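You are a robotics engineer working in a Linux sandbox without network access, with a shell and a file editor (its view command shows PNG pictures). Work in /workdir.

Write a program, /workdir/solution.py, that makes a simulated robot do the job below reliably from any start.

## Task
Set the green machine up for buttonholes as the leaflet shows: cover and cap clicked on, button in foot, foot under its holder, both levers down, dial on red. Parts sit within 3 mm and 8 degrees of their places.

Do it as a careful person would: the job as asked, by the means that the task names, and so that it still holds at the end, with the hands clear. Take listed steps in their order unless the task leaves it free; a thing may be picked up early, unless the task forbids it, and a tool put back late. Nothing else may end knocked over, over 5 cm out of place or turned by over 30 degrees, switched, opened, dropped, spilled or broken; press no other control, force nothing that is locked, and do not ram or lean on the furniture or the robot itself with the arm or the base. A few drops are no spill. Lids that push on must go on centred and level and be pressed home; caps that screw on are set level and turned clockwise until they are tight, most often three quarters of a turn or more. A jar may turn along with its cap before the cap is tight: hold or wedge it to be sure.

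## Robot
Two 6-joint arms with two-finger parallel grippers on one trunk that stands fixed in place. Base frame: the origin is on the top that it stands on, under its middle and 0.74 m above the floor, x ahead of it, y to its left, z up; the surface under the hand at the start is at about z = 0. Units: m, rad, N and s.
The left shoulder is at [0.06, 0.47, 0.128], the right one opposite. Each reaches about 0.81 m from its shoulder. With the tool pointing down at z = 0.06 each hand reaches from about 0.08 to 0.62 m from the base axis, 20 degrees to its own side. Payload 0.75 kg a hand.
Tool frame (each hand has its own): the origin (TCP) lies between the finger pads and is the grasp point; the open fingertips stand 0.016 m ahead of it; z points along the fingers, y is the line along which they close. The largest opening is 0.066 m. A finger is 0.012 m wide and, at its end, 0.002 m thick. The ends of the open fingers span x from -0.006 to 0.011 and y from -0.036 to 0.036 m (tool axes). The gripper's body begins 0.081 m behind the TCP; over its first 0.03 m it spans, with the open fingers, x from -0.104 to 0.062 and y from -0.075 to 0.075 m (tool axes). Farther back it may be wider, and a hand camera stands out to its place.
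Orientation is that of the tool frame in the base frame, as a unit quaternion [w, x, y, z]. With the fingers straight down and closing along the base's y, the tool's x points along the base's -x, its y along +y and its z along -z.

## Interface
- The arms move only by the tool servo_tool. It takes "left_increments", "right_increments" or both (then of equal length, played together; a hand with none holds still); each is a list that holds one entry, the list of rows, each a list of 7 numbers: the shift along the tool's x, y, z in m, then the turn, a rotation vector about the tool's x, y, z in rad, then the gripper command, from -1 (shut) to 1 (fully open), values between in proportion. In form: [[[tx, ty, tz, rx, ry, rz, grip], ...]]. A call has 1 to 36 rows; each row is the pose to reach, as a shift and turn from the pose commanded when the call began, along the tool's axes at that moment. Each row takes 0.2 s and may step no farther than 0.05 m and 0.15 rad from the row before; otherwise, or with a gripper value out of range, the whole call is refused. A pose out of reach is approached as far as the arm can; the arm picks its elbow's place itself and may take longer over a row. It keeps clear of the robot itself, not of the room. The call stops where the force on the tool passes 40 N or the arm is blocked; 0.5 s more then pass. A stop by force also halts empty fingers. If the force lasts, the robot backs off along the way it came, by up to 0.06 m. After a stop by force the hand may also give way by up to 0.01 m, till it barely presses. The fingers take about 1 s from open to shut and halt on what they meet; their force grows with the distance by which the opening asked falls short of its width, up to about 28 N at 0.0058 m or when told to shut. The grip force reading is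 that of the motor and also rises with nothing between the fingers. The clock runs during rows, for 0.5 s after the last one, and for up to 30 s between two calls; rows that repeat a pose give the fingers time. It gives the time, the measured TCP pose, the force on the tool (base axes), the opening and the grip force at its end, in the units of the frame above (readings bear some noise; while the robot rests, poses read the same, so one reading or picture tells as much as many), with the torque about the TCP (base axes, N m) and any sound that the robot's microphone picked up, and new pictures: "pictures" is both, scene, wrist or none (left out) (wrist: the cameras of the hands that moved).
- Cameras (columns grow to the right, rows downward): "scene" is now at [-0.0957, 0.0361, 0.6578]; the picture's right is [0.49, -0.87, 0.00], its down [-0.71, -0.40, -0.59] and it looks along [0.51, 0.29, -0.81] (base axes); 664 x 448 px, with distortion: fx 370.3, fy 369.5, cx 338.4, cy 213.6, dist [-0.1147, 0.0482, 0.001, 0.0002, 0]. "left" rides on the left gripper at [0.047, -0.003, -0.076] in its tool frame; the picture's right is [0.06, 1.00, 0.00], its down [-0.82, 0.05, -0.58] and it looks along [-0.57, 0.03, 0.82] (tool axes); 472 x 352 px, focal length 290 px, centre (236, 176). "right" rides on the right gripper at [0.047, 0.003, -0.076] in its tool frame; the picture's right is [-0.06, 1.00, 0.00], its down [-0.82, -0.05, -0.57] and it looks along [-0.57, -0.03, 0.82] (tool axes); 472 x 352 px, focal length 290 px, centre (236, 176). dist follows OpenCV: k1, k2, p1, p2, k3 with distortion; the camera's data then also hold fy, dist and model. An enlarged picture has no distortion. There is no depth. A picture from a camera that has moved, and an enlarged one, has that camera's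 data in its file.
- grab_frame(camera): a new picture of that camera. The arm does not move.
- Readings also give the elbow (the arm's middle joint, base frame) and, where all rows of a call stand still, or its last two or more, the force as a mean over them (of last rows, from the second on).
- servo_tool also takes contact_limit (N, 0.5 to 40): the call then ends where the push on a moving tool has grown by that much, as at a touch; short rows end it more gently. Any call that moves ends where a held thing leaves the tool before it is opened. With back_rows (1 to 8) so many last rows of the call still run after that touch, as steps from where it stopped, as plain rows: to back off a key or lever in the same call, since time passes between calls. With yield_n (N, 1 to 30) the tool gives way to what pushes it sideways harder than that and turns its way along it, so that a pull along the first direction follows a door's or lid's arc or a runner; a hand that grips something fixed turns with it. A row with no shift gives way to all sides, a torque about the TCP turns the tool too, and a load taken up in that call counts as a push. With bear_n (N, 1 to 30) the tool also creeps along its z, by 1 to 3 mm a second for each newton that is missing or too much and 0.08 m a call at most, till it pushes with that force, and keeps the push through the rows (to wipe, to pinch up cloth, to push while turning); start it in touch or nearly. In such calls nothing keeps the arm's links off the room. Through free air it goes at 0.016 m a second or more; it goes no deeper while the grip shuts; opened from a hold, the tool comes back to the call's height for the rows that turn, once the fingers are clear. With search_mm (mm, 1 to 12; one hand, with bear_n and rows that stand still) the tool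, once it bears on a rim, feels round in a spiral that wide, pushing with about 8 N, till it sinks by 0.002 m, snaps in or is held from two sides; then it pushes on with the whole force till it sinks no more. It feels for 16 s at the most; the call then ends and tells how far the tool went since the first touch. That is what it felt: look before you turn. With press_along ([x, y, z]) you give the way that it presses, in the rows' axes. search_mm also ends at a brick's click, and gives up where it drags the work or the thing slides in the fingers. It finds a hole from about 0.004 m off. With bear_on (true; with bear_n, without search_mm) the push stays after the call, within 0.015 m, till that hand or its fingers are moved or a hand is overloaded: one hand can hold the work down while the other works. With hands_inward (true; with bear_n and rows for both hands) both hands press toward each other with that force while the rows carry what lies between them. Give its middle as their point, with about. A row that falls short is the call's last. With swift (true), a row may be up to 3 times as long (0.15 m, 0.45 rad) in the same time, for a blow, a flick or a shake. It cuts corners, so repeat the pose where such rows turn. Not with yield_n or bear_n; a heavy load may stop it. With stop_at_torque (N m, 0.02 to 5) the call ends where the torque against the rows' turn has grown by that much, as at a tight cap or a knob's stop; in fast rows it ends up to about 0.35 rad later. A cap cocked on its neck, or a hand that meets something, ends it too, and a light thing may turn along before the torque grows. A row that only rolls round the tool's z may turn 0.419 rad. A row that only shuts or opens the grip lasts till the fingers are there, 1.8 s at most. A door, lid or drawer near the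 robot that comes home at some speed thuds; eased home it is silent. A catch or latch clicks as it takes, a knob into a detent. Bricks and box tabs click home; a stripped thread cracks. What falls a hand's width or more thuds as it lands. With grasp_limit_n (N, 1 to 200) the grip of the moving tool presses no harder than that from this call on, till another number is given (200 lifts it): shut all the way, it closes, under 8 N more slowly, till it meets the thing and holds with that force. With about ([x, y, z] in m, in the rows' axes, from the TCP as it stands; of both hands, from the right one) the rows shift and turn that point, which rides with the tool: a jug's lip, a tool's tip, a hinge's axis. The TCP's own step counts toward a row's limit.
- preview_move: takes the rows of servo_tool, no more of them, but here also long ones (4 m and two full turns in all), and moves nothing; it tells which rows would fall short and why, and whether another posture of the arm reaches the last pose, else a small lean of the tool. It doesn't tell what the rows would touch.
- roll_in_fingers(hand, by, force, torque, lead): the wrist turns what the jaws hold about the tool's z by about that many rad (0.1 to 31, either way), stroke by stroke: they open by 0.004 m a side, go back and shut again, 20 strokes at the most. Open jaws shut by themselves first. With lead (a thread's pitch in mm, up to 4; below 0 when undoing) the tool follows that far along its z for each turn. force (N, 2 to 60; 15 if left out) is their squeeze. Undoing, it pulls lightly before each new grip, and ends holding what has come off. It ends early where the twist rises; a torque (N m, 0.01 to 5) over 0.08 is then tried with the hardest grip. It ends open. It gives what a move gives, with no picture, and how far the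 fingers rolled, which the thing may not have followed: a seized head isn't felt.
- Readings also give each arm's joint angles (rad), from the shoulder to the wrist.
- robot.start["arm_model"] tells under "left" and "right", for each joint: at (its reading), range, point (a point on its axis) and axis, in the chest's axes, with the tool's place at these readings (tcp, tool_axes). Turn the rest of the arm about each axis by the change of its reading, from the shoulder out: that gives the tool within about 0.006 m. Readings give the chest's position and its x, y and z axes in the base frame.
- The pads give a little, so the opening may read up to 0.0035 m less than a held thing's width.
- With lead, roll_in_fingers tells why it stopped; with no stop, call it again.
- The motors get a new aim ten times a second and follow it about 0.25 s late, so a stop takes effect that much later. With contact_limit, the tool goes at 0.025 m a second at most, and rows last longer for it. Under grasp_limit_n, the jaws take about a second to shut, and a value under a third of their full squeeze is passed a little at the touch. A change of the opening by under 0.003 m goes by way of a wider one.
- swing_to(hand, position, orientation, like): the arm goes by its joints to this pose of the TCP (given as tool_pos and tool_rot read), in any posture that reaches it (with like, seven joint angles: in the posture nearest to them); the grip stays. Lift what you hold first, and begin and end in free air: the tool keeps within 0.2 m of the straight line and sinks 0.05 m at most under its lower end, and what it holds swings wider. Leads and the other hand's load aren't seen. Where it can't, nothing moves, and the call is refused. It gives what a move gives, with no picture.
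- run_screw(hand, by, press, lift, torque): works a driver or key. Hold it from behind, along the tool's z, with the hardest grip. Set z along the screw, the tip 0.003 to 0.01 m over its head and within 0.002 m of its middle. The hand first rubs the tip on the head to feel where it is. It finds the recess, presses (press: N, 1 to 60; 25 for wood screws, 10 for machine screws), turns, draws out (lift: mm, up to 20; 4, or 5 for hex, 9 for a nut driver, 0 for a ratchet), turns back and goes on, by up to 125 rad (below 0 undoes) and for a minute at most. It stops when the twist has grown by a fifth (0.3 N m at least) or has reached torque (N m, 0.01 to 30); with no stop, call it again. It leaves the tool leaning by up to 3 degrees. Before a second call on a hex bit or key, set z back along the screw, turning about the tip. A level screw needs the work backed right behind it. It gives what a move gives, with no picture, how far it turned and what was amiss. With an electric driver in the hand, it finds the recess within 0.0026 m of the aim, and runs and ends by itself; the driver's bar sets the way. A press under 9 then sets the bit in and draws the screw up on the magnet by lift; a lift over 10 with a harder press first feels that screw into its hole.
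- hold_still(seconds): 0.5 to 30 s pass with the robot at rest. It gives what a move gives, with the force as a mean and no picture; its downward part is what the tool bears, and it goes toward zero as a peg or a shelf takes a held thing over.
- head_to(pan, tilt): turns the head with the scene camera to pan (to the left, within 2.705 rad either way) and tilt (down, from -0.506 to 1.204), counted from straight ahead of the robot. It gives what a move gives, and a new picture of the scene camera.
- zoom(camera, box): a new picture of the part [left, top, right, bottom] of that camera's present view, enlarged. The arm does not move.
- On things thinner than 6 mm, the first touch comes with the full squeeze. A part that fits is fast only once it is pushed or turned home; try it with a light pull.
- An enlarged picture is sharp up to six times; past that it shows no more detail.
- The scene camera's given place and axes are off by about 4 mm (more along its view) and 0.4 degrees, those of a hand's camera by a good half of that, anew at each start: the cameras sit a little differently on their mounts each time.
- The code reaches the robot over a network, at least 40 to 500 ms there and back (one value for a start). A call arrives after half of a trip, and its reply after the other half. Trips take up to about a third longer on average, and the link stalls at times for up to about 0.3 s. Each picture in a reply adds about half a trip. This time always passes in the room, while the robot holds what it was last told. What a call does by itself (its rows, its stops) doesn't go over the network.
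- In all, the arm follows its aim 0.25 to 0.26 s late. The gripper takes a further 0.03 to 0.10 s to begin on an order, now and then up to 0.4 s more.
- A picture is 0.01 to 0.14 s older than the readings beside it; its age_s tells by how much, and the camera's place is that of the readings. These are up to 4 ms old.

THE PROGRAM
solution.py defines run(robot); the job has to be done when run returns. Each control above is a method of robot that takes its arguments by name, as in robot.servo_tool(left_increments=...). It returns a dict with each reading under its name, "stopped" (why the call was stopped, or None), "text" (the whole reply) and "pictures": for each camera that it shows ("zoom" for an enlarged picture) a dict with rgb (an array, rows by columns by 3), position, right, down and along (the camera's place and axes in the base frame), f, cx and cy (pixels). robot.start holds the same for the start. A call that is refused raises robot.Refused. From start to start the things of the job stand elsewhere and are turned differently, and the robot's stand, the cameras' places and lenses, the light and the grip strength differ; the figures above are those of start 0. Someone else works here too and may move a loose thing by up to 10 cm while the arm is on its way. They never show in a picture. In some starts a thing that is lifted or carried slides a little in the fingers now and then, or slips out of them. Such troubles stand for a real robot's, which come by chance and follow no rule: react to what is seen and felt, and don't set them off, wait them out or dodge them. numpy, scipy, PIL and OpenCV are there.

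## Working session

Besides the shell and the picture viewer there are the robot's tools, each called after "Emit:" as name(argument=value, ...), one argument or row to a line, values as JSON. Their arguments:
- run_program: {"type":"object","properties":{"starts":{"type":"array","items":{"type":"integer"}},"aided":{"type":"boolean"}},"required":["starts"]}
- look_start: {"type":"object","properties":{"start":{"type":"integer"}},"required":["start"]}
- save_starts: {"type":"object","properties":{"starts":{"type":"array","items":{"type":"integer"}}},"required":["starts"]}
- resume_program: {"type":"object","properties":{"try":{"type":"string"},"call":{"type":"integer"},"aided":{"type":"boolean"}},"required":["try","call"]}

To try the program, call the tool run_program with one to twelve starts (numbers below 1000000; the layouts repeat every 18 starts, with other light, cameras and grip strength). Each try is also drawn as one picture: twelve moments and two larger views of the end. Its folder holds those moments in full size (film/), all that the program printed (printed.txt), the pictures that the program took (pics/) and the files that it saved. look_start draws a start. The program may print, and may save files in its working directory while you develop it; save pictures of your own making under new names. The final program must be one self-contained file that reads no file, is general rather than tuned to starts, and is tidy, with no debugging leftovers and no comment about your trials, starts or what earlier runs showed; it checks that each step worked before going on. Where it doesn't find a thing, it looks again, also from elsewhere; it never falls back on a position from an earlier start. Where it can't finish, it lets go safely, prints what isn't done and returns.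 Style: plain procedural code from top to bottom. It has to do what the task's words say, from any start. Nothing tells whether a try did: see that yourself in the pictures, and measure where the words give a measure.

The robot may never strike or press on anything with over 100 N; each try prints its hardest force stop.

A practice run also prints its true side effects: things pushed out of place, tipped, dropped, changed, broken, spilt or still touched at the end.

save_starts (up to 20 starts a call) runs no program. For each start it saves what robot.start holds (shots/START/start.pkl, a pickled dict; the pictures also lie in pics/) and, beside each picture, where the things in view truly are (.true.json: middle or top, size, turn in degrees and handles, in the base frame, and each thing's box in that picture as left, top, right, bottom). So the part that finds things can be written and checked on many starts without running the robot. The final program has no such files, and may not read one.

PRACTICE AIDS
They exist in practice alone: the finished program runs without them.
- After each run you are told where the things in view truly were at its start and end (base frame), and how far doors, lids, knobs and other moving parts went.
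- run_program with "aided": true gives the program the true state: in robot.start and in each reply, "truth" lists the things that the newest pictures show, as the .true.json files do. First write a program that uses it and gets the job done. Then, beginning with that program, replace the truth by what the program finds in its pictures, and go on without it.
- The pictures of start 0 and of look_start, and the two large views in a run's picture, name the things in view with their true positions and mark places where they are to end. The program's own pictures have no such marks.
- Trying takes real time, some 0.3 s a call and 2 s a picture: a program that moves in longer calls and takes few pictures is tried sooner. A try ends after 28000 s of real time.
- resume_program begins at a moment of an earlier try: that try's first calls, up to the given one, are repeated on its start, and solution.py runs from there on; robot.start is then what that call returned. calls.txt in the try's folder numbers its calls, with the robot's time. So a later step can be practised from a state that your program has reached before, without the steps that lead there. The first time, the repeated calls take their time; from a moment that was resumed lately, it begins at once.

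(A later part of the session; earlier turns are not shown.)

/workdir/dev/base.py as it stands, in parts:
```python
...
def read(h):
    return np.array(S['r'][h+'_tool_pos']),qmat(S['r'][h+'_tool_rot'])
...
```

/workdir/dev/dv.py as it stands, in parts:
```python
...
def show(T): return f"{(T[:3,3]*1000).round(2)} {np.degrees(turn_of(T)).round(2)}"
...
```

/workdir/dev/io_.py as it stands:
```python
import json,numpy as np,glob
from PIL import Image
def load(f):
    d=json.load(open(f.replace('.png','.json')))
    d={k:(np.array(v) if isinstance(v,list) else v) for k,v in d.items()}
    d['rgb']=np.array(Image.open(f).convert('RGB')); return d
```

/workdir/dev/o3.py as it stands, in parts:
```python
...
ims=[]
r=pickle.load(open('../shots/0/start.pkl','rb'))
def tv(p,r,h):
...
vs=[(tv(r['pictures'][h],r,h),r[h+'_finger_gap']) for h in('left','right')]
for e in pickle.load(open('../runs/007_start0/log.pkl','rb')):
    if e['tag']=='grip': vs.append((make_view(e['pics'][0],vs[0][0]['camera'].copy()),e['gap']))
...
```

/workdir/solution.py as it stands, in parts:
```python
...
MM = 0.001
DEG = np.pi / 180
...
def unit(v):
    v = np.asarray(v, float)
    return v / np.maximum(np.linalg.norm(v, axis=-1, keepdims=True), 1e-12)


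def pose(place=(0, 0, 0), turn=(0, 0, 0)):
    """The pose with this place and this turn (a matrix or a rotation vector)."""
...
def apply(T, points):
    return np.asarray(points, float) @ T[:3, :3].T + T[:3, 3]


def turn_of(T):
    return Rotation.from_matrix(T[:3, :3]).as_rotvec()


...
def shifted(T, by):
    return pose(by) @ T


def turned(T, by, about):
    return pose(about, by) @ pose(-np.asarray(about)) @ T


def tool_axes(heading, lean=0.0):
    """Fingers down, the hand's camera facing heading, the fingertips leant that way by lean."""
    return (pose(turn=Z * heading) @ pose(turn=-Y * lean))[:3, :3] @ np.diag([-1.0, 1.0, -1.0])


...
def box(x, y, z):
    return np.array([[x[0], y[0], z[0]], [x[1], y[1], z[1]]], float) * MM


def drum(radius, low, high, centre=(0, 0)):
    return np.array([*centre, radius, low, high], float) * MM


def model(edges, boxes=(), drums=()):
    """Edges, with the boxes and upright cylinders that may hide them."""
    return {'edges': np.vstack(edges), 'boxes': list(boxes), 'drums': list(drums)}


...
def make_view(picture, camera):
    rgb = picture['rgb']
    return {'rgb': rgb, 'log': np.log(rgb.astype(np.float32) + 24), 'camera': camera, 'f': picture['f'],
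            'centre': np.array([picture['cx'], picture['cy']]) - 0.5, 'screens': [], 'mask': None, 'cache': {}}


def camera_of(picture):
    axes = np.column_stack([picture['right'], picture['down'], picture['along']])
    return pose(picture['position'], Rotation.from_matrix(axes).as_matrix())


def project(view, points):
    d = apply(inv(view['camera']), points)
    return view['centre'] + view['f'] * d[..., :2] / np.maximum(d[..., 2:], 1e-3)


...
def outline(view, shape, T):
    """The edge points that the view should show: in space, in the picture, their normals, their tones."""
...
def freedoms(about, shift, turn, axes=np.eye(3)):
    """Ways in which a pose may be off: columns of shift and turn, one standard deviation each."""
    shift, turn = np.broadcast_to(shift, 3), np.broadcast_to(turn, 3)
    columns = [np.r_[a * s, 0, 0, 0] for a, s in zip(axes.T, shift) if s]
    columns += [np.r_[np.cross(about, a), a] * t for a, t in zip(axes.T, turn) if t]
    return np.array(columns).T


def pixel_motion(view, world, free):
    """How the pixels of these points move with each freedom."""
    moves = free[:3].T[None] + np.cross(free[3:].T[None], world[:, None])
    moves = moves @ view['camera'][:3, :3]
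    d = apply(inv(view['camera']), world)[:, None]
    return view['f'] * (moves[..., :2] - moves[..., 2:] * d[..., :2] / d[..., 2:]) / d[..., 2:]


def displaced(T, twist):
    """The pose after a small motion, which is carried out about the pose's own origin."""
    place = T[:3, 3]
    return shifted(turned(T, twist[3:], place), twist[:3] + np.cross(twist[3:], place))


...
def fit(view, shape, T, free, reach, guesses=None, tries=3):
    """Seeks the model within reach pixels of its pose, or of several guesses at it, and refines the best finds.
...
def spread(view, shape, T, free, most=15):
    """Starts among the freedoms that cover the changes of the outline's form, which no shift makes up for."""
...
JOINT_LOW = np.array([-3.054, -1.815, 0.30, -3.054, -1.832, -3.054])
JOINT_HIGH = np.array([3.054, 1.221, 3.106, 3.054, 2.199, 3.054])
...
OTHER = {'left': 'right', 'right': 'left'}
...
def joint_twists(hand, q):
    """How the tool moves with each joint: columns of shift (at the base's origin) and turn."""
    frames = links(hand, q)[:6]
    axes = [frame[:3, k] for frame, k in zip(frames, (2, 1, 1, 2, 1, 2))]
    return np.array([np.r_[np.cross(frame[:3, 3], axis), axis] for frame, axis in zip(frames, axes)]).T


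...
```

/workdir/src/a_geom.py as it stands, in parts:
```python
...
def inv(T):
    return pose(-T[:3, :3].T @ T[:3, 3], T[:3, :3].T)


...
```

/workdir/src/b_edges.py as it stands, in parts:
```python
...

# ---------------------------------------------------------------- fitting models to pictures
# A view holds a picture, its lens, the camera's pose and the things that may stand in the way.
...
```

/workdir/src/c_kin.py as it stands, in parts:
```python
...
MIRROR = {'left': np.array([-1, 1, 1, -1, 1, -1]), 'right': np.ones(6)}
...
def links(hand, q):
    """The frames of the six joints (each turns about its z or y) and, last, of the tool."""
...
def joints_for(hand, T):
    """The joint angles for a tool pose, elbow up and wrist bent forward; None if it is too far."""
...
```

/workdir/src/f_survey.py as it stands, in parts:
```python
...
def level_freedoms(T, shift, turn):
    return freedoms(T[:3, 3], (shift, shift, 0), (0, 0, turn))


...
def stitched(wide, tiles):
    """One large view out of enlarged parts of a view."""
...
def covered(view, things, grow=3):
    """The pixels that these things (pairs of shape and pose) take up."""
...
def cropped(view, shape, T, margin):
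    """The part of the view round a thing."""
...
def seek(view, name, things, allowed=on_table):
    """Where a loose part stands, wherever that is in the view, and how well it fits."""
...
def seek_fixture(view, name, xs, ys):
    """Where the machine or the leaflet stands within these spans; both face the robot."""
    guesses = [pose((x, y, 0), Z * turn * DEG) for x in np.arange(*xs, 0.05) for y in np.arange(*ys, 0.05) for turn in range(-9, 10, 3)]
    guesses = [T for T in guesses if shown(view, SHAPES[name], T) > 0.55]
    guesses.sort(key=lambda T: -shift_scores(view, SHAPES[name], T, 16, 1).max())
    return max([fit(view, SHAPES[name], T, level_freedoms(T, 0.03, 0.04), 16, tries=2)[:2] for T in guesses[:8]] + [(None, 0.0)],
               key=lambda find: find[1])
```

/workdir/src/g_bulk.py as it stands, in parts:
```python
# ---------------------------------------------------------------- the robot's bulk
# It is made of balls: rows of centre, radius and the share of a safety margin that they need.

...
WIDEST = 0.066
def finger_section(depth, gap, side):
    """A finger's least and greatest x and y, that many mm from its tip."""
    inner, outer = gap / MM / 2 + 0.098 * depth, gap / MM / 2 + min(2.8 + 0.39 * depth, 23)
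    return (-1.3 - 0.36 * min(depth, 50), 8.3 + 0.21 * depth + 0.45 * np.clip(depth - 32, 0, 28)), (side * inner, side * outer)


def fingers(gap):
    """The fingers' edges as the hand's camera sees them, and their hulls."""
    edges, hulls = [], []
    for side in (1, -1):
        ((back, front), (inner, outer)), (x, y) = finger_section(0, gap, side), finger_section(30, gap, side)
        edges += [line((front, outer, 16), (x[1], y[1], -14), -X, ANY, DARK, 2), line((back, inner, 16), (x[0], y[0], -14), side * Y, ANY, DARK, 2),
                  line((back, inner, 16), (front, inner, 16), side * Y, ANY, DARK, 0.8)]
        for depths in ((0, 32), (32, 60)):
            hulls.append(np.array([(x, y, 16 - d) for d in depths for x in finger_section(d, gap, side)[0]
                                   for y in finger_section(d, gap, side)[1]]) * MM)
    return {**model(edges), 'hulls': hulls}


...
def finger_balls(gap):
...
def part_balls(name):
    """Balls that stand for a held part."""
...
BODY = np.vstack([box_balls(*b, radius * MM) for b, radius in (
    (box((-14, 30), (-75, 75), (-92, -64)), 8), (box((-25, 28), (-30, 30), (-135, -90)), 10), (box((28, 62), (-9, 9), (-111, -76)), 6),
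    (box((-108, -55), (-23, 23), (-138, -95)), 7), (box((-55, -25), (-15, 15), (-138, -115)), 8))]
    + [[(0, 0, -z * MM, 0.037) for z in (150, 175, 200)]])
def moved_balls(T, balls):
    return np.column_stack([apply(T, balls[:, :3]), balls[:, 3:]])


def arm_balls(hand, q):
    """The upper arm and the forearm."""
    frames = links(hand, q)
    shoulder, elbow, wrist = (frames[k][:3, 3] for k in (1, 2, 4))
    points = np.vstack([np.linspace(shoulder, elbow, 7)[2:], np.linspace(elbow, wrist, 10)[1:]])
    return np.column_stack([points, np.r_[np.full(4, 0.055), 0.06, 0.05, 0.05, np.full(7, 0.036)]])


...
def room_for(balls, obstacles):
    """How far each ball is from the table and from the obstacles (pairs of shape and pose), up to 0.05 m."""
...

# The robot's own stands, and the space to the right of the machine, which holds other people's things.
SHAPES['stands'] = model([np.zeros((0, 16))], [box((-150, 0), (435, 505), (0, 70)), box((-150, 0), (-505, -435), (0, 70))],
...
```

View /workdir/pics/m.png

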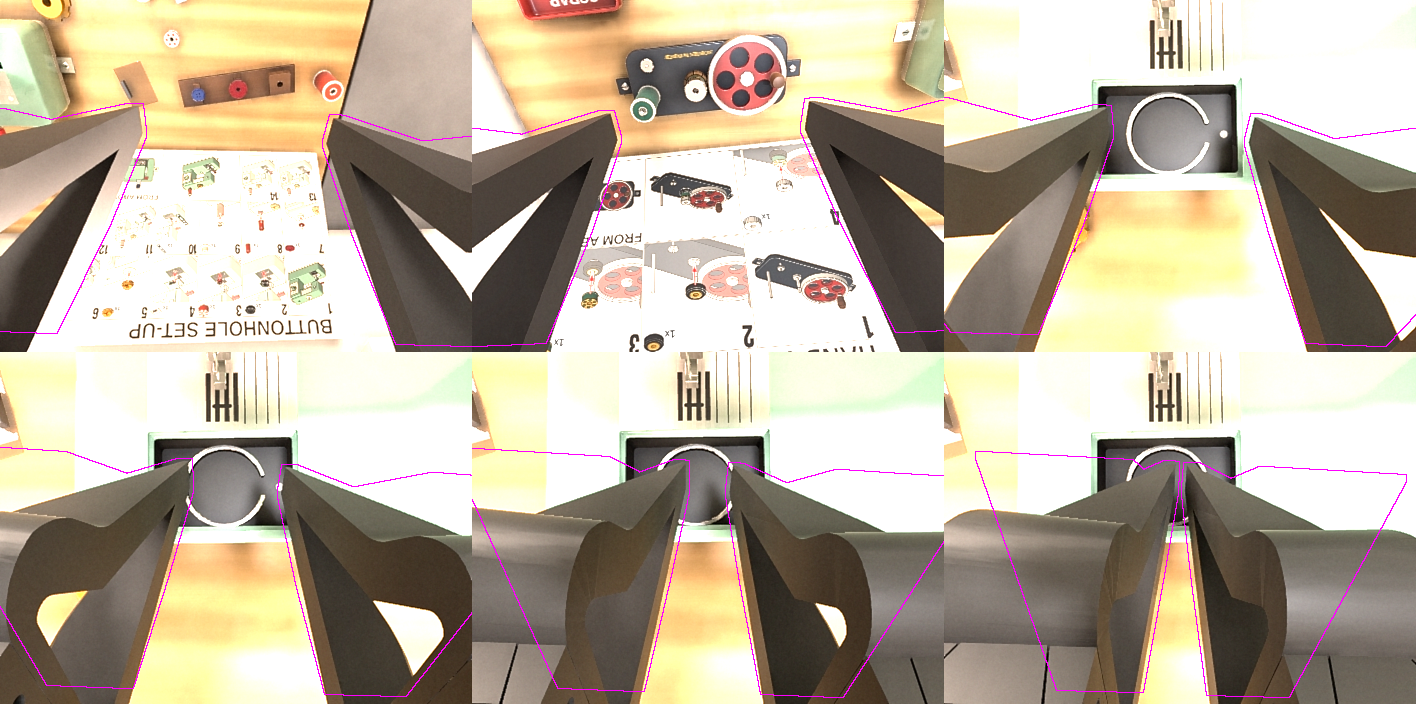

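View /workdir/pics/n.png

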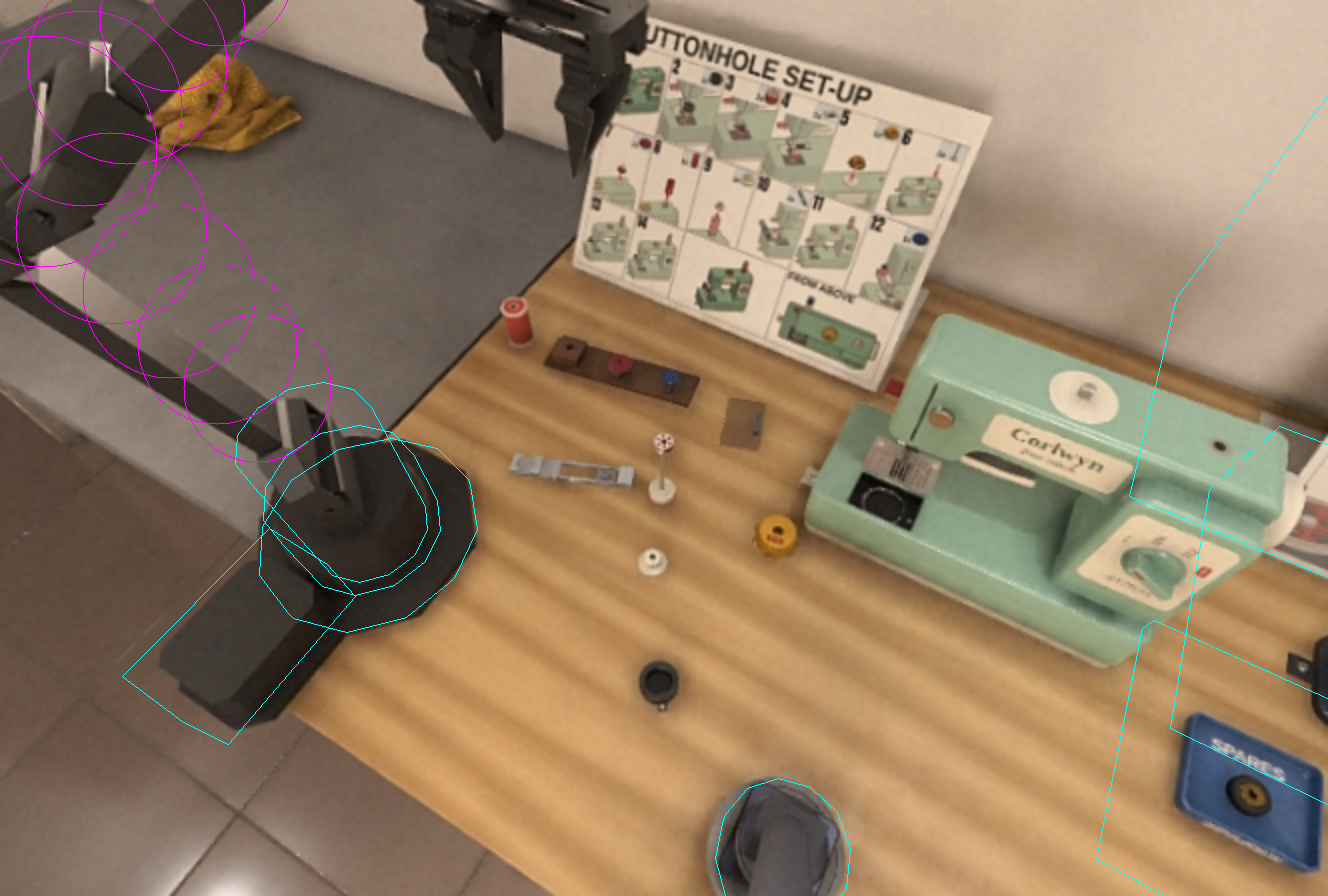

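```bash
cd /workdir/dev && cat > an2.py <<'E'
from dv import *
np.set_printoptions(precision=7)
r=pickle.load(open('../shots/0/start.pkl','rb'))
for k in r:
    if k not in('pictures','arm_model','text','truth'): print(k,repr(r[k]))
p=r['pictures']['left']; print({k:v for k,v in p.items() if k!='rgb'})
L=pickle.load(open('../runs/007_start0/log.pkl','rb'))
e=L[5]; print(e['q'],e['read'][:3,3],e['f'])
for e in L[:60:6]:
    q=np.delete(e['q'],2)*MIRROR[e['h']]; print(show(inv(e['read'])@links(e['h'],q)[-1]), (joints_for(e['h'],e['read'])-q)*1000)
p=[e for e in L if 'pics' in e][3]['pics'][0]; print({k:v for k,v in p.items() if k!='rgb'})
E
python an2.py; sed -n 1,12p ../runs/007_start0/calls.txt | cut -c1-400
```

```text
stopped None
t 0.0
left_tool_pos [0.2514, 0.335, 0.3783]
left_tool_rot [-0.004, 0.0, 1.0, 0.004]
left_ft_force [0.7, 0.2, 0.4]
left_torque [-0.02, -0.01, -0.02]
left_finger_gap 0.066
left_grip_force 0.0
left_joint angles [0.614, -0.281, 0.0, 1.346, 0.0, 2.087, 0.614]
left_elbow [0.0391, 0.4851, 0.433]
right_tool_pos [0.3004, -0.4705, 0.3255]
right_tool_rot [-0.005, -0.001, 1.0, -0.001]
right_ft_force [0.0, -0.2, 0.1]
right_torque [0.03, 0.03, -0.02]
right_finger_gap 0.066
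right_grip_force 0.2
right_joint angles [0.0, -0.333, 0.0, 1.585, -0.002, 1.902, -0.003]
right_elbow [0.0179, -0.4701, 0.431]
chest position [-0.0, 0.0001, 0.1281]
chest axes [[1.0, 0.0, 0.0], [0.0, 1.0, 0.0], [0.0, 0.0, 1.0]]
head pan, tilt [0.511, 0.944]
{'position': array([0.2051, 0.331 , 0.4541]), 'right': array([-0.0588,  0.9983,  0.0077]), 'down': array([0.8219, 0.0439, 0.5679]), 'along': array([ 0.5666,  0.0398, -0.823 ]), 'f': 289.9, 'cx': 236.0, 'cy': 176.0, 'age_s': 0.099}
[1.309, 0.414, 0.0, 1.518, -0.661, 1.136, -1.569] [0.2929 0.0312 0.1095] [-2.7, 4.7, 1.4]
[ 0.08 -0.3   0.02] [0.   0.04 0.12] [ 0.74458    0.1664532 -0.2823775 -0.1859286 -0.5193933 -1.2568703]
[-0.46  0.23  0.27] [ 0.03 -0.01  0.04] [ 0.6145022 -1.4305035  0.6182048 -0.1054014 -0.2806369  0.3113913]
[-0.03  0.12 -0.51] [-0.09 -0.09  0.16] [ 0.0410036  1.3455595 -0.1279867  2.0410883  0.6274411 -4.216542 ]
[ 0.24  0.12 -0.41] [-0.04 -0.01 -0.1 ] [ 0.0085915  0.6859947  0.6541888  0.5837628 -0.2979113  0.8158762]
[-0.29 -0.02  0.35] [-0.05  0.04  0.17] [ 0.1607542  0.0849707 -2.0067036 -1.2558261  2.3227988 -1.2988045]
[-0.18  0.01  0.2 ] [0.08 0.02 0.06] [ 0.3571967 -1.1601344  0.7634116 -0.532948  -1.2779974 -0.2292239]
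[-0.03  0.34 -0.25] [-0.18  0.05  0.03] [ 0.5018568  1.1974604 -1.6143948 -1.0436077  3.1090677  0.567591 ]
[ 0.21 -0.24  0.14] [ 0.04  0.06 -0.02] [-0.1978227  0.1206955 -0.6219897 -1.3577577 -0.2011502  1.0335962]
[ 0.2   0.27 -0.45] [-0.11  0.07  0.  ] [ 0.5659086  0.9403825 -0.2965523 -1.1571801  1.0366258  0.5221789]
[-0.36 -0.4  -0.1 ] [0.11 0.13 0.16] [ 1.5365384  0.1750016 -1.6837556 -2.9232948 -1.6055645  0.55642  ]
{'position': array([0.2856, 0.04  , 0.1896]), 'right': array([ 0.0456, -0.999 ,  0.0061]), 'down': array([-0.999 , -0.0455,  0.0057]), 'along': array([-0.0054, -0.0063, -1.    ]), 'f': 289.9, 'cx': 236.0, 'cy': 176.0, 'age_s': 0.072}
1 3.6 s servo_tool
2 7.2 s servo_tool
3 8.7 s servo_tool
4 8.8 s grab_frame
5 9.9 s servo_tool
6 10.9 s servo_tool
7 11.9 s servo_tool
8 12.9 s servo_tool
9 14.0 s servo_tool
10 15.0 s servo_tool
11 15.1 s grab_frame
12 16.3 s servo_tool
```

```bash
cd /workdir && python - <<'E'
s=open('src/g_bulk.py').read()
a=s.index("        for depths in ((0, 32)");b=s.index("    return {**model(edges)")
s=s[:a]+"""        hulls.append(np.array([(x, y, 16 - d) for d in (0, 32) for x in finger_section(d, gap, side)[0]
                               for y in finger_section(d, gap, side)[1]] + [(-22, inner + side * 6, -46)]) * MM)
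        hulls.append(np.array([(x, inner + side * y, z) for x, z in ((15, -16), (-14, -16), (-22, -50), (31, -44), (28, -62))
                               for y in (-z * 0.098 + 1, 15)]) * MM)
        hulls.append(np.array([(x, inner + side * y, z) for x, z in ((20, -44), (-22, -44), (28, -62)) for y in (15, 60)]) * MM)
"""+s[b:]
s=s.replace("# It is made of balls: rows of centre, radius and the share of a safety margin that they need.","# It is made of balls: rows of centre and radius.")
a=s.index("# The robot's own stands")
s=s[:a]+'''# The robot's own stands; the wall, and the space to the right of the machine, which holds other people's things.
SHAPES['stands'] = model([np.zeros((0, 16))], [box((-150, 0), (435, 505), (0, 70)), box((-150, 0), (-505, -435), (0, 70))],
                         [drum(r, 0, top, (60, y)) for y in (470, -470) for r, top in ((104, 12), (68, 85), (50, 160))]
                         + [drum(48, 0, 45), drum(28, 0, 700)])
SHAPES['others'] = model([np.zeros((0, 16))], [box((-190, 30), (-430, -245), (0, 20)), box((-55, 220), (-670, -280), (0, 110)),
                                               box((165, 500), (-730, -210), (0, 290)), box((390, 500), (-900, 900), (0, 900))])
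'''
open('src/g_bulk.py','w').write(s)
E
cat > src/h_move.py <<'E'


# ---------------------------------------------------------------- moving the arms
# An arm has three sets of joint angles: the commanded ones ('aim'), those that its motors read ('q'),
# and the true ones, which lie 'off' the read ones by what its camera has found out.

robot = None
arms = {}
things = {}
sounds = []

PLAY = np.array([4, 14, 11, 3, 4, 5]) * 0.001
OFF_DOUBT = np.array([1.0, 1.2, 1.2, 2.0, 2.0, 2.0]) * DEG
MOUNT = {'left': pose(np.array([46.93, -2.88, -75.5]) * MM, np.array([-28.03, -26.43, 83.61]) * DEG),
         'right': pose(np.array([46.92, 2.83, -75.8]) * MM, np.array([-26.85, -28.50, 90.23]) * DEG)}
PARKED = np.array([0, -0.4, 1.5, 0, 1.9, 0])


class Trouble(Exception):
    """A step that did not work."""


def tool_moves(hand, q):
    """How the tool's place and turn change with each joint."""
    twists = joint_twists(hand, q)
    return np.vstack([twists[:3] + np.cross(twists[3:].T, links(hand, q)[-1][:3, 3]).T, twists[3:]])


def take_readings(reply):
    for hand, arm in arms.items():
        if hand + '_joint angles' in reply:
            q = np.delete(reply[hand + '_joint angles'], 2) * MIRROR[hand]
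            moves, miss = tool_moves(hand, q)[:3], reply[hand + '_tool_pos'] - links(hand, q)[-1][:3, 3]
            arm['q'] = q + moves.T @ np.linalg.solve(moves @ moves.T + 0.015 * np.eye(3), miss)
            arm['gap'] = reply[hand + '_finger_gap']
    return reply


def sag(hand, q):
    """How far the read angles hang from the commanded ones, apart from friction."""
    return np.array([0, 10, 0, 0, 3, 0]) * 0.001


def true_joints(hand, q=None):
    return (arms[hand]['q'] if q is None else q) + arms[hand]['off']


def tool_pose(hand):
    return links(hand, true_joints(hand))[-1]


def solve(hand, T, spare=0.05):
    """The read angles at which the tool truly has this pose; None if they are out of range."""
    q = joints_for(hand, T)
    if q is not None:
        q = q - (true_joints(hand, q) - q)
        if (q > JOINT_LOW + spare).all() and (q < JOINT_HIGH - spare).all() and q[4] > 0.3 and abs(q[3]) < 2.7:
            return q
    return None


def command(hand, aims, **options):
    """Sends the commanded angles row by row. Gives why it stopped, or None."""
    arm, reply = arms[hand], {'stopped': None}
    while len(aims) and not reply['stopped']:
        start, rows = inv(links(hand, arm['aim'])[-1]), []
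        for aim in aims[:36]:
            step = start @ links(hand, aim)[-1]
            rows.append([*step[:3, 3].tolist(), *turn_of(step).tolist(), float(arm['grip'])])
            if np.linalg.norm(rows[-1][3:6]) > 2.6:
                break
        reply = take_readings(robot.servo_tool(**{hand + '_increments': [rows]}, **options))
        sounds.append(reply['text'])
        arm['aim'], aims = arm['q'] if reply['stopped'] else aims[len(rows) - 1], aims[len(rows):]
    return reply['stopped']


def follow(hand, path, learn=True, **options):
    """Leads the read angles along a path; each joint's command runs ahead by what its friction holds it back."""
    arm = arms[hand]
    lag = arm['q'] - arm['aim'] - sag(hand, arm['q'])
    turned_at, before, way, aims = arm['q'].copy(), arm['q'], np.zeros(6), []
    busy = np.abs(np.array(path) - before).max(0) > 0.0003
    for q in path:
        new_way = np.where(busy & (np.abs(q - before) > 1e-6), np.sign(q - before), way)
        turned_at = np.where(new_way != way, before, turned_at)
        new_lag = np.where(new_way > 0, arm['behind'], np.where(new_way < 0, arm['ahead'], lag))
        if not aims and np.abs(new_lag - lag).max() > 0.003:
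            aims.append(before - sag(hand, before) - new_lag)
        before, way, lag = q, new_way, new_lag
        aims.append(q - sag(hand, q) - lag)
    stopped = command(hand, aims + aims[-1:], **options)
    if learn and not stopped:
        stuck = (arm['q'] - turned_at) * way < 0.0004
        seen = np.clip(arm['q'] - arm['aim'] - sag(hand, arm['q']) - 0.15 * PLAY * way * stuck, -0.05, 0.05)
        arm['behind'] = np.where(way > 0, seen, np.where(way < 0, np.minimum(arm['behind'], seen - 0.5 * PLAY), arm['behind']))
        arm['ahead'] = np.where(way < 0, seen, np.where(way > 0, np.maximum(arm['ahead'], seen + 0.5 * PLAY), arm['ahead']))
    return stopped


def gap_between(A, B):
    """How far two poses are apart: distance and angle."""
    return np.linalg.norm(A[:3, 3] - B[:3, 3]), np.linalg.norm(turn_of(inv(A) @ B))


def line_to(hand, T, step, start=None):
    """The read angles along a straight line of the tool; None if a part of it is out of range."""
    start = tool_pose(hand) if start is None else start
    far, angle = gap_between(start, T)
    count, turn = int(max(far / step, angle / (4 * step), 0.01)) + 1, turn_of(T @ inv(start))
    path = [solve(hand, shifted(turned(start, turn * k, start[:3, 3]), (T - start)[:3, 3] * k), 0.02) for k in np.arange(count + 1) / count]
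    if any(q is None for q in path) or np.abs(np.diff(path, axis=0)).max() > 0.5:
        return None
    return path[1:]


def glide(hand, T, speed=0.05, **options):
    path = line_to(hand, T, speed * 0.2)
    if path is None:
        raise Trouble('a straight move is out of reach')
    return follow(hand, path, **options)


def settle(hand, T, within=0.0003):
    """Brings the tool to a pose in free air and corrects what the soft joints leave."""
    for _ in range(7):
        far, angle = gap_between(tool_pose(hand), T)
        if far < within and angle < 15 * within:
            break
        if glide(hand, T):
            raise Trouble('the hand met something')


def set_gap(hand, gap, **options):
    arms[hand]['grip'] = float(np.clip(2 * gap / WIDEST - 1, -1, 1))
    command(hand, [arms[hand]['aim']], **options)


# ---------------------------------------------------------------- finding a free way

def hand_balls(hand, gap=None):
    arm = arms[hand]
    rows = [BODY, finger_balls(arm['gap'] if gap is None else gap)]
    return np.vstack(rows + ([moved_balls(arm['hold'], part_balls(arm['load']))] if arm['load'] else []))


def obstacles(but=()):
    held = [arm['load'] for arm in arms.values()]
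    return [(SHAPES[name], T) for name, T in things.items() if name not in but and name not in held]


def off_segment(points, a, b):
    share = np.clip((points - a) @ (b - a) / ((b - a) @ (b - a)), 0, 1)
    return np.linalg.norm(points - a - np.outer(share, b - a), axis=1)


def room_at(hand, q, balls, around_it):
    """How far each ball of the hand, and last the arm as a whole, is from anything else."""
    frames = links(hand, true_joints(hand, q))
    shoulder, elbow, wrist = (frames[k][:3, 3] for k in (1, 2, 4))
    balls = moved_balls(frames[-1], balls)
    arm = arm_balls(hand, true_joints(hand, q))
    room = room_for(np.vstack([balls, arm[3:]]), around_it)
    body = balls[balls[:, 3] < 0.03]
    own = min((off_segment(body[:, :3], shoulder, elbow) - body[:, 3]).min() - 0.03,
              (off_segment(body[:, :3], elbow, wrist + 0.2 * (elbow - wrist)) - body[:, 3]).min() - 0.02)
    return np.r_[room[:len(balls)], min(room[len(balls):].min(), own)]


def steps_between(hand, a, b, step):
    middle = links(hand, (a + b) / 2)[-1]
    far, angle = np.add(gap_between(links(hand, a)[-1], middle), gap_between(middle, links(hand, b)[-1]))
    return int(max(far / step, angle / (3.3 * step), np.abs(b - a).max() / (4 * step))) + 1


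def route(hand, goal, margin=0.022):
    """Waypoints of joint angles that lead to the goal clear of everything."""
    start, balls, around_it = arms[hand]['q'], hand_balls(hand), obstacles()
    ends = [(links(hand, q)[-1], room_at(hand, q, balls, around_it).min()) for q in (start, goal)]

    def free(a, b):
        count = steps_between(hand, a, b, 0.015)
        for k in sorted(range(1, count + 1), key=lambda k: -(k & -k)):
            q = a + (b - a) * k / count
            T = links(hand, q)[-1]
            need = min([margin] + [room - 0.002 + 0.12 * np.dot(gap_between(T, end), (1, 0.15)) for end, room in ends])
            if room_at(hand, q, balls, around_it).min() < need:
                return False
        return True

    if free(start, goal):
        return [goal]
    for lift in (0.03, 0.06, 0.1, 0.15, 0.2):
        top = max(T[2, 3] for T, _ in ends) + lift - 0.03
        over = [solve(hand, shifted(links(hand, true_joints(hand, q))[-1], Z * max(0.01, top - T[2, 3]))) for q, (T, _) in zip((start, goal), ends)]
        way = [q for q in over if q is not None and min(np.abs(q - start).max(), np.abs(q - goal).max()) < 1.5] + [goal]
        if len(way) > 1 and all(free(a, b) for a, b in zip([start] + way, way)):
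            return way
    chance, trees = np.random.default_rng(len(sounds)), [[[start]], [[goal]]]
    low, high = np.minimum(start, goal), np.maximum(start, goal)
    for k in range(1500):
        wide = 0.3 + k / 600
        q = chance.uniform(np.maximum(low - wide, np.maximum(JOINT_LOW + 0.05, [-9, -9, -9, -2.7, 0.3, -9])), np.minimum(high + wide, JOINT_HIGH - 0.05))
        mine, other = (min(tree, key=lambda way: np.abs(way[-1] - q).sum()) for tree in (trees[k % 2], trees[1 - k % 2]))
        q = mine[-1] + (q - mine[-1]) * min(1, chance.choice([0.15, 0.4, 1.0]) / np.abs(q - mine[-1]).max())
        if free(mine[-1], q):
            trees[k % 2].append(mine + [q])
            if free(q, other[-1]):
                way = (mine + [q] + other[::-1])[::-1 if k % 2 else 1]
                short = [start]
                while len(way) > 1:
                    way = way[next((i for i in range(len(way) - 1, 1, -1) if free(way[0], way[i])), 1):]
                    short.append(way[0])
                return short[1:]
    raise Trouble('no free way for the %s arm' % hand)


def travel(hand, goal):
    """Moves the arm through free air to these read angles."""
    step = 0.028 if arms[hand]['load'] else 0.036
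    way = [arms[hand]['q']] + route(hand, goal)
    marks = np.cumsum([0] + [steps_between(hand, a, b, step) for a, b in zip(way, way[1:])])
    shares = np.r_[0.4, np.arange(1.1, marks[-1] - 1.2), marks[-1] - 0.7, marks[-1] - 0.2, marks[-1]] if marks[-1] > 2 else np.arange(1, 4) * marks[-1] / 3
    if follow(hand, list(np.array([np.interp(shares, marks, angles) for angles in np.transpose(way)]).T)):
        raise Trouble('the %s arm met something on its way' % hand)
    if np.abs(arms[hand]['q'] - goal).max() > 0.08:
        raise Trouble('the %s arm fell short of its goal' % hand)


def go(hand, T):
    """Moves the tool through free air to a pose, once the other arm is out of the way."""
    other, goal = OTHER[hand], solve(hand, T, 0.02)
    if goal is None:
        raise Trouble('a pose is out of reach')
    if abs(tool_pose(other)[1, 3]) < 0.3 or abs(links(other, arms[other]['q'])[4][1, 3]) < 0.3:
        travel(other, PARKED)
    travel(hand, goal)
E
cat > src/i_look.py <<'E'


# ---------------------------------------------------------------- looking

def hand_view(hand, picture=None):
    """A picture of the hand's camera, with the fingers masked."""
    arm = arms[hand]
    picture = picture or take_readings(robot.grab_frame(camera=hand))['pictures'][hand]
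    view = make_view(picture, tool_pose(hand) @ arm['mount'])
    view['mask'] = covered(view, [(fingers(arm['gap']), tool_pose(hand))])
    view['screens'] = obstacles(('stands', 'others'))
    if arm['load']:
        view['screens'].append((SHAPES[arm['load']], tool_pose(hand) @ arm['hold']))
    return view


def start_up(given):
    """Takes the first readings and finds how each hand's camera sits, from the fingers that it sees."""
    global robot
    robot = given
    things.clear()
    things['stands'] = np.eye(4)
    for hand in OTHER:
        arms[hand] = {'off': np.zeros(6), 'doubt': np.diag(OFF_DOUBT ** 2), 'behind': -PLAY, 'ahead': PLAY, 'load': None}
    take_readings(robot.start)
    for hand, arm in arms.items():
        arm.update(aim=arm['q'], seen_at=arm['q'], grip=min(1.0, 2 * arm['gap'] / WIDEST - 1), mount=MOUNT[hand])
        view = make_view(robot.start['pictures'].get(hand) or robot.grab_frame(camera=hand)['pictures'][hand], MOUNT[hand])
        T, met = fit(view, fingers(arm['gap']), np.eye(4), freedoms(MOUNT[hand][:3, 3], 0.002, 0.004), 14)[:2]
        if met > 0.6:
            arm['mount'] = inv(T) @ MOUNT[hand]


def sight(hand, view, name, own, least=0.45, shape=None):
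    """Fits a thing that may be off by its own freedoms. If it shows, both its pose and the arm's true angles are put right."""
    arm, shape, T = arms[hand], shape or SHAPES[name], things[name]
    since = np.abs(arm['q'] - arm['seen_at']).max()
    root = np.linalg.cholesky(arm['doubt'] + np.diag((OFF_DOUBT * (0.03 + 0.45 * min(since, 1.0))) ** 2))
    free = np.hstack([-joint_twists(hand, true_joints(hand)) @ root, own])
    middle = outline(view, shape, T)[0]
    if len(middle) < 10:
        return 0.0
    reach = np.clip(2.7 * np.linalg.norm(pixel_motion(view, middle.mean(0, keepdims=True), free)[0], 2), 8, 110)
    found, met, x, doubt = fit(view, shape, T, free, reach, spread(view, shape, T, free), 4)
    if met >= least:
        seen = inv(view['camera']) @ found
        arm.update(off=arm['off'] + root @ x[:6], doubt=root @ doubt[:6, :6] @ root.T, seen_at=arm['q'])
        view['camera'] = tool_pose(hand) @ arm['mount']
        things[name] = displaced(T, own @ x[6:])
        nudge(hand, things[name] @ inv(seen) @ inv(arm['mount']))
        view['camera'] = tool_pose(hand) @ arm['mount']
    return met


def nudge(hand, T):
    """Takes this for the tool's true pose."""
    arm = arms[hand]
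    for _ in range(2):
        now = tool_pose(hand)
        miss = np.r_[(T - now)[:3, 3], turn_of(T @ inv(now))]
        arm['off'] = arm['off'] + np.linalg.solve(tool_moves(hand, true_joints(hand)), miss)


def scene_view(pan=0.45, tilt=0.98):
    picture = take_readings(robot.head_to(pan=pan, tilt=tilt))['pictures']['scene']
    return make_view(picture, camera_of(picture))


def enlarged(wide, place, f=1150):
    """The part of the scene camera's view round a place, enlarged."""
    size = np.array(wide['rgb'].shape[1::-1])
    part = np.round(size * wide['f'] / f)
    low = np.clip(project(wide, place) - part / 2, 0, size - part).astype(int)
    picture = robot.zoom(camera='scene', box=[*low.tolist(), *(low + part).astype(int).tolist()])['pictures']['zoom']
    return make_view(picture, camera_of(picture))


def table_view(wide, more=()):
    return stitched(wide, [enlarged(wide, (x, y, 0)) for x, y in ((0.12, 0.1), (0.14, 0.38), (0.38, 0.14), (0.38, 0.42))] + list(more))


def find_fixtures():
    """Finds the machine and the leaflet. Gives a sharp view of the table."""
    for pan, tilt in ((0.45, 0.98), (0.3, 0.85), (0.6, 0.8)):
        wide = scene_view(pan, tilt)
        machine, met = seek_fixture(wide, 'machine', (0.2, 0.46), (-0.1, 0.21))
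        if met > 0.45:
            break
    else:
        raise Trouble('the machine was not found')
    view = table_view(wide, [enlarged(wide, apply(machine, (0.06, -0.075, 0.15)), 950)])
    things['machine'] = fit(cropped(view, SHAPES['machine'], machine, 30), SHAPES['machine'], machine, level_freedoms(machine, 0.004, 0.02), 16)[0]
    things['others'] = things['machine']
    wide.update(mask=covered(wide, [(SHAPES['machine'], things['machine'])], 2), cache={})
    leaflet, met = seek_fixture(wide, 'leaflet', (0.45, 0.71), (0.1, 0.46))
    if met > 0.45:
        things['leaflet'] = leaflet
    return view


def find_parts(view, names):
    for name in [name for name in PARTS if name in names]:
        T, met = seek(view, name, {other: T for other, T in things.items() if other not in ('stands', 'others')})
        if met > SURE.get(name, 0.47):
            things[name] = T
    if 'rest' not in things and 'felt' in things and 'button' in things:
        x, y, _ = (things['felt'] - things['button'])[:3, 3]
        things['rest'] = pose(things['felt'][:3, 3] * (1, 1, 0), Z * np.arctan2(-x, y))
E
cat > dev/base3.py <<'E'


import pickle, time
np.set_printoptions(suppress=True, precision=3, linewidth=170)
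LOG = []
_command = command
def command(hand, aims, **options):
    q0 = arms[hand]['q']
    r = _command(hand, aims, **options)
    LOG.append(dict(kind='cmd', hand=hand, q0=q0, aims=np.array(aims), q=arms[hand]['q'], stopped=r, gap=arms[hand]['gap'], text=sounds[-1], options=options))
    return r
_hand_view = hand_view
def hand_view(hand, picture=None):
    reply = take_readings(robot.grab_frame(camera=hand))
    picture = reply['pictures'][hand]
    ok, jpg = cv2.imencode('.png', picture['rgb'])
    LOG.append(dict(kind='pic', hand=hand, png=jpg, pic={k: v for k, v in picture.items() if k != 'rgb'}, arm={k: v for k, v in arms[hand].items()}, things=dict(things), truth=reply.get('truth'), t=reply.get('t')))
    return _hand_view(hand, picture)
def show(T): return f"{(T[:3,3]*1000).round(1)} {np.degrees(turn_of(T)).round(1)}"
def done(): pickle.dump(LOG, open('log.pkl', 'wb'))
E
cat > dev/t.py <<'E'
def run(given):
  try:
    start_up(given)
    wide = scene_view()
    things['machine'] = things['others'] = M = seek_fixture(wide, 'machine', (0.25, 0.41), (-0.02, 0.15))[0]
    things['leaflet'] = pose([M[0,3]+0.24, 0.26, 0]); SHAPES['zone'] = model([np.zeros((0,16))],[box((0,600),(-30,560),(0,100))]); things['zone']=np.eye(4)
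    rng = np.random.default_rng(1)
    for hand in ('left', 'right'):
        n = 0
        for k in range(3000):
            well = n % 2 == 0 or hand == 'left' and n % 4 == 1
            target = apply(M, np.array([10, -10, 90] if well else [20, -120, 200]) * MM)
            R = tool_axes(rng.uniform(-np.pi, np.pi), rng.uniform(-50, 40) * DEG)
            cam = pose((0,0,0), R) @ MOUNT[hand]
            look_dir = cam[:3, :3] @ unit([0, -0.3, 1])
            if look_dir[0] < (0.1 if well else 0.45): continue
            T = pose(target - look_dir * rng.uniform(0.14, 0.26) - cam[:3, 3], R)
            q = solve(hand, T, 0.15)
            if q is None or room_at(hand, q, hand_balls(hand), obstacles()).min() < 0.035: continue
            t0 = time.time(); n0 = len(LOG)
            try:
                go(hand, T); e0 = gap_between(tool_pose(hand), T)[0]; n1 = len(LOG); settle(hand, T)
            except Trouble as e: print(e); continue
            e1 = gap_between(tool_pose(hand), T)[0]; n2 = len(LOG)
            v = hand_view(hand); before = tool_pose(hand)
            met = sight(hand, v, 'machine', level_freedoms(M, 1e-4, 1e-3), 0.4)
            print(hand[0], n, f'{e0*1000:.1f} {n2-n1} {e1*1000:.2f} met {met:.2f}', (np.array(gap_between(before, tool_pose(hand)))*(1000,57.3)).round(1), np.degrees(arms[hand]['off']).round(1))
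            n += 1
            if n == 14: break
  finally: done()
E
cat src/[a-y]_*.py dev/base3.py dev/t.py > solution.py && cd dev && cat > fake.py <<'E'
# dry run with a kinematic stand-in robot, to catch plain errors
import pickle,sys,numpy as np,time
ns={}; exec(compile(open('/workdir/solution.py').read(),'solution.py','exec'),ns); globals().update({k:v for k,v in ns.items() if not k.startswith('__')})
class Fake:
    class Refused(Exception): pass
    def __init__(s,n):
        s.start=pickle.load(open(f'/workdir/shots/{n}/start.pkl','rb')); s.r=dict(s.start); s.e=pickle.load(open(f'/workdir/runs/009_start{n}/log.pkl','rb'))[0]; s.k=0; s.rows=0
        s.T={h:links(h,np.delete(s.r[h+'_joint angles'],2)*MIRROR[h])[-1] for h in OTHER}
    def head_to(s,**k): s.k=0; return {**s.r,'pictures':{'scene':s.e['pics'][0]}}
    def zoom(s,**k): s.k+=1; return {'pictures':{'zoom':s.e['pics'][[5,1,2,3,4][(s.k-1)%5]]}}
    def grab_frame(s,camera): return s.r
    def servo_tool(s,**k):
        for h in OTHER:
            if h+'_increments' in k:
                rows=k[h+'_increments'][0]; assert 1<=len(rows)<=36; P=np.eye(4); s.rows+=len(rows)+2.5
                for r in rows:
                    Q=pose(r[:3],r[3:6]); d,a=gap_between(P,Q); assert d<=.05 and a<=.15,(d,a); P=Q
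                s.T[h]=s.T[h]@P; q=joints_for(h,s.T[h]); s.r[h+'_joint angles']=np.insert(q*MIRROR[h],2,0); s.r[h+'_tool_pos']=s.T[h][:3,3]; s.r[h+'_finger_gap']=(rows[-1][6]+1)*.033
        return s.r
f=Fake(int(sys.argv[1])); t=time.time(); ns['done']=lambda:0; run(f); print('cpu',time.time()-t,'robot s',f.rows*.2)
E
python fake.py 0 2>&1 | tail -32
```

```text
l 0 5.2 7 5.04 met 0.36 [0. 0.] [0. 0. 0. 0. 0. 0.]
l 1 5.0 7 4.95 met 0.24 [0. 0.] [0. 0. 0. 0. 0. 0.]
l 2 3.1 7 3.11 met 0.25 [0. 0.] [0. 0. 0. 0. 0. 0.]
l 3 4.1 7 4.03 met 0.22 [0. 0.] [0. 0. 0. 0. 0. 0.]
l 4 1.8 7 1.82 met 0.00 [0. 0.] [0. 0. 0. 0. 0. 0.]
l 5 2.0 7 2.04 met 0.21 [0. 0.] [0. 0. 0. 0. 0. 0.]
l 6 3.5 7 3.43 met 0.23 [0. 0.] [0. 0. 0. 0. 0. 0.]
l 7 4.1 7 4.07 met 0.19 [0. 0.] [0. 0. 0. 0. 0. 0.]
l 8 2.2 7 2.10 met 0.22 [0. 0.] [0. 0. 0. 0. 0. 0.]
l 9 5.1 7 5.11 met 0.29 [0. 0.] [0. 0. 0. 0. 0. 0.]
l 10 2.2 7 2.18 met 0.27 [0. 0.] [0. 0. 0. 0. 0. 0.]
l 11 0.6 7 0.50 met 0.19 [0. 0.] [0. 0. 0. 0. 0. 0.]
l 12 2.1 7 2.03 met 0.25 [0. 0.] [0. 0. 0. 0. 0. 0.]
l 13 3.2 7 3.26 met 0.30 [0. 0.] [0. 0. 0. 0. 0. 0.]
r 0 3.9 7 2.71 met 0.27 [0. 0.] [0. 0. 0. 0. 0. 0.]
r 1 0.3 7 2.01 met 0.20 [0. 0.] [0. 0. 0. 0. 0. 0.]
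r 2 3.3 7 3.54 met 0.00 [0. 0.] [0. 0. 0. 0. 0. 0.]
r 3 2.2 7 2.22 met 0.25 [0. 0.] [0. 0. 0. 0. 0. 0.]
r 4 3.4 7 3.58 met 0.39 [0. 0.] [0. 0. 0. 0. 0. 0.]
r 5 1.7 7 1.68 met 0.22 [0. 0.] [0. 0. 0. 0. 0. 0.]
r 6 3.6 7 3.64 met 0.38 [0. 0.] [0. 0. 0. 0. 0. 0.]
r 7 0.7 7 0.73 met 0.25 [0. 0.] [0. 0. 0. 0. 0. 0.]
r 8 3.8 7 2.61 met 0.35 [0. 0.] [0. 0. 0. 0. 0. 0.]
r 9 0.8 7 1.83 met 0.26 [0. 0.] [0. 0. 0. 0. 0. 0.]
r 10 3.4 7 3.38 met 0.40 [13.   2.7] [-0.3  0.7  0.7  1.5  0.2  1.1]
r 11 1.7 7 1.65 met 0.16 [0. 0.] [-0.3  0.7  0.7  1.5  0.2  1.1]
r 12 2.0 7 2.02 met 0.20 [0. 0.] [-0.3  0.7  0.7  1.5  0.2  1.1]
r 13 3.3 7 3.29 met 0.18 [0. 0.] [-0.3  0.7  0.7  1.5  0.2  1.1]
cpu 17.314513444900513 robot s 354.5
```

```bash
cd /workdir && sed -i 's/1e-3), 0.4)/1e-3), 0.5)/' dev/t.py && cat src/[a-y]_*.py dev/base3.py dev/t.py > solution.py
```

```text
(no output)
```

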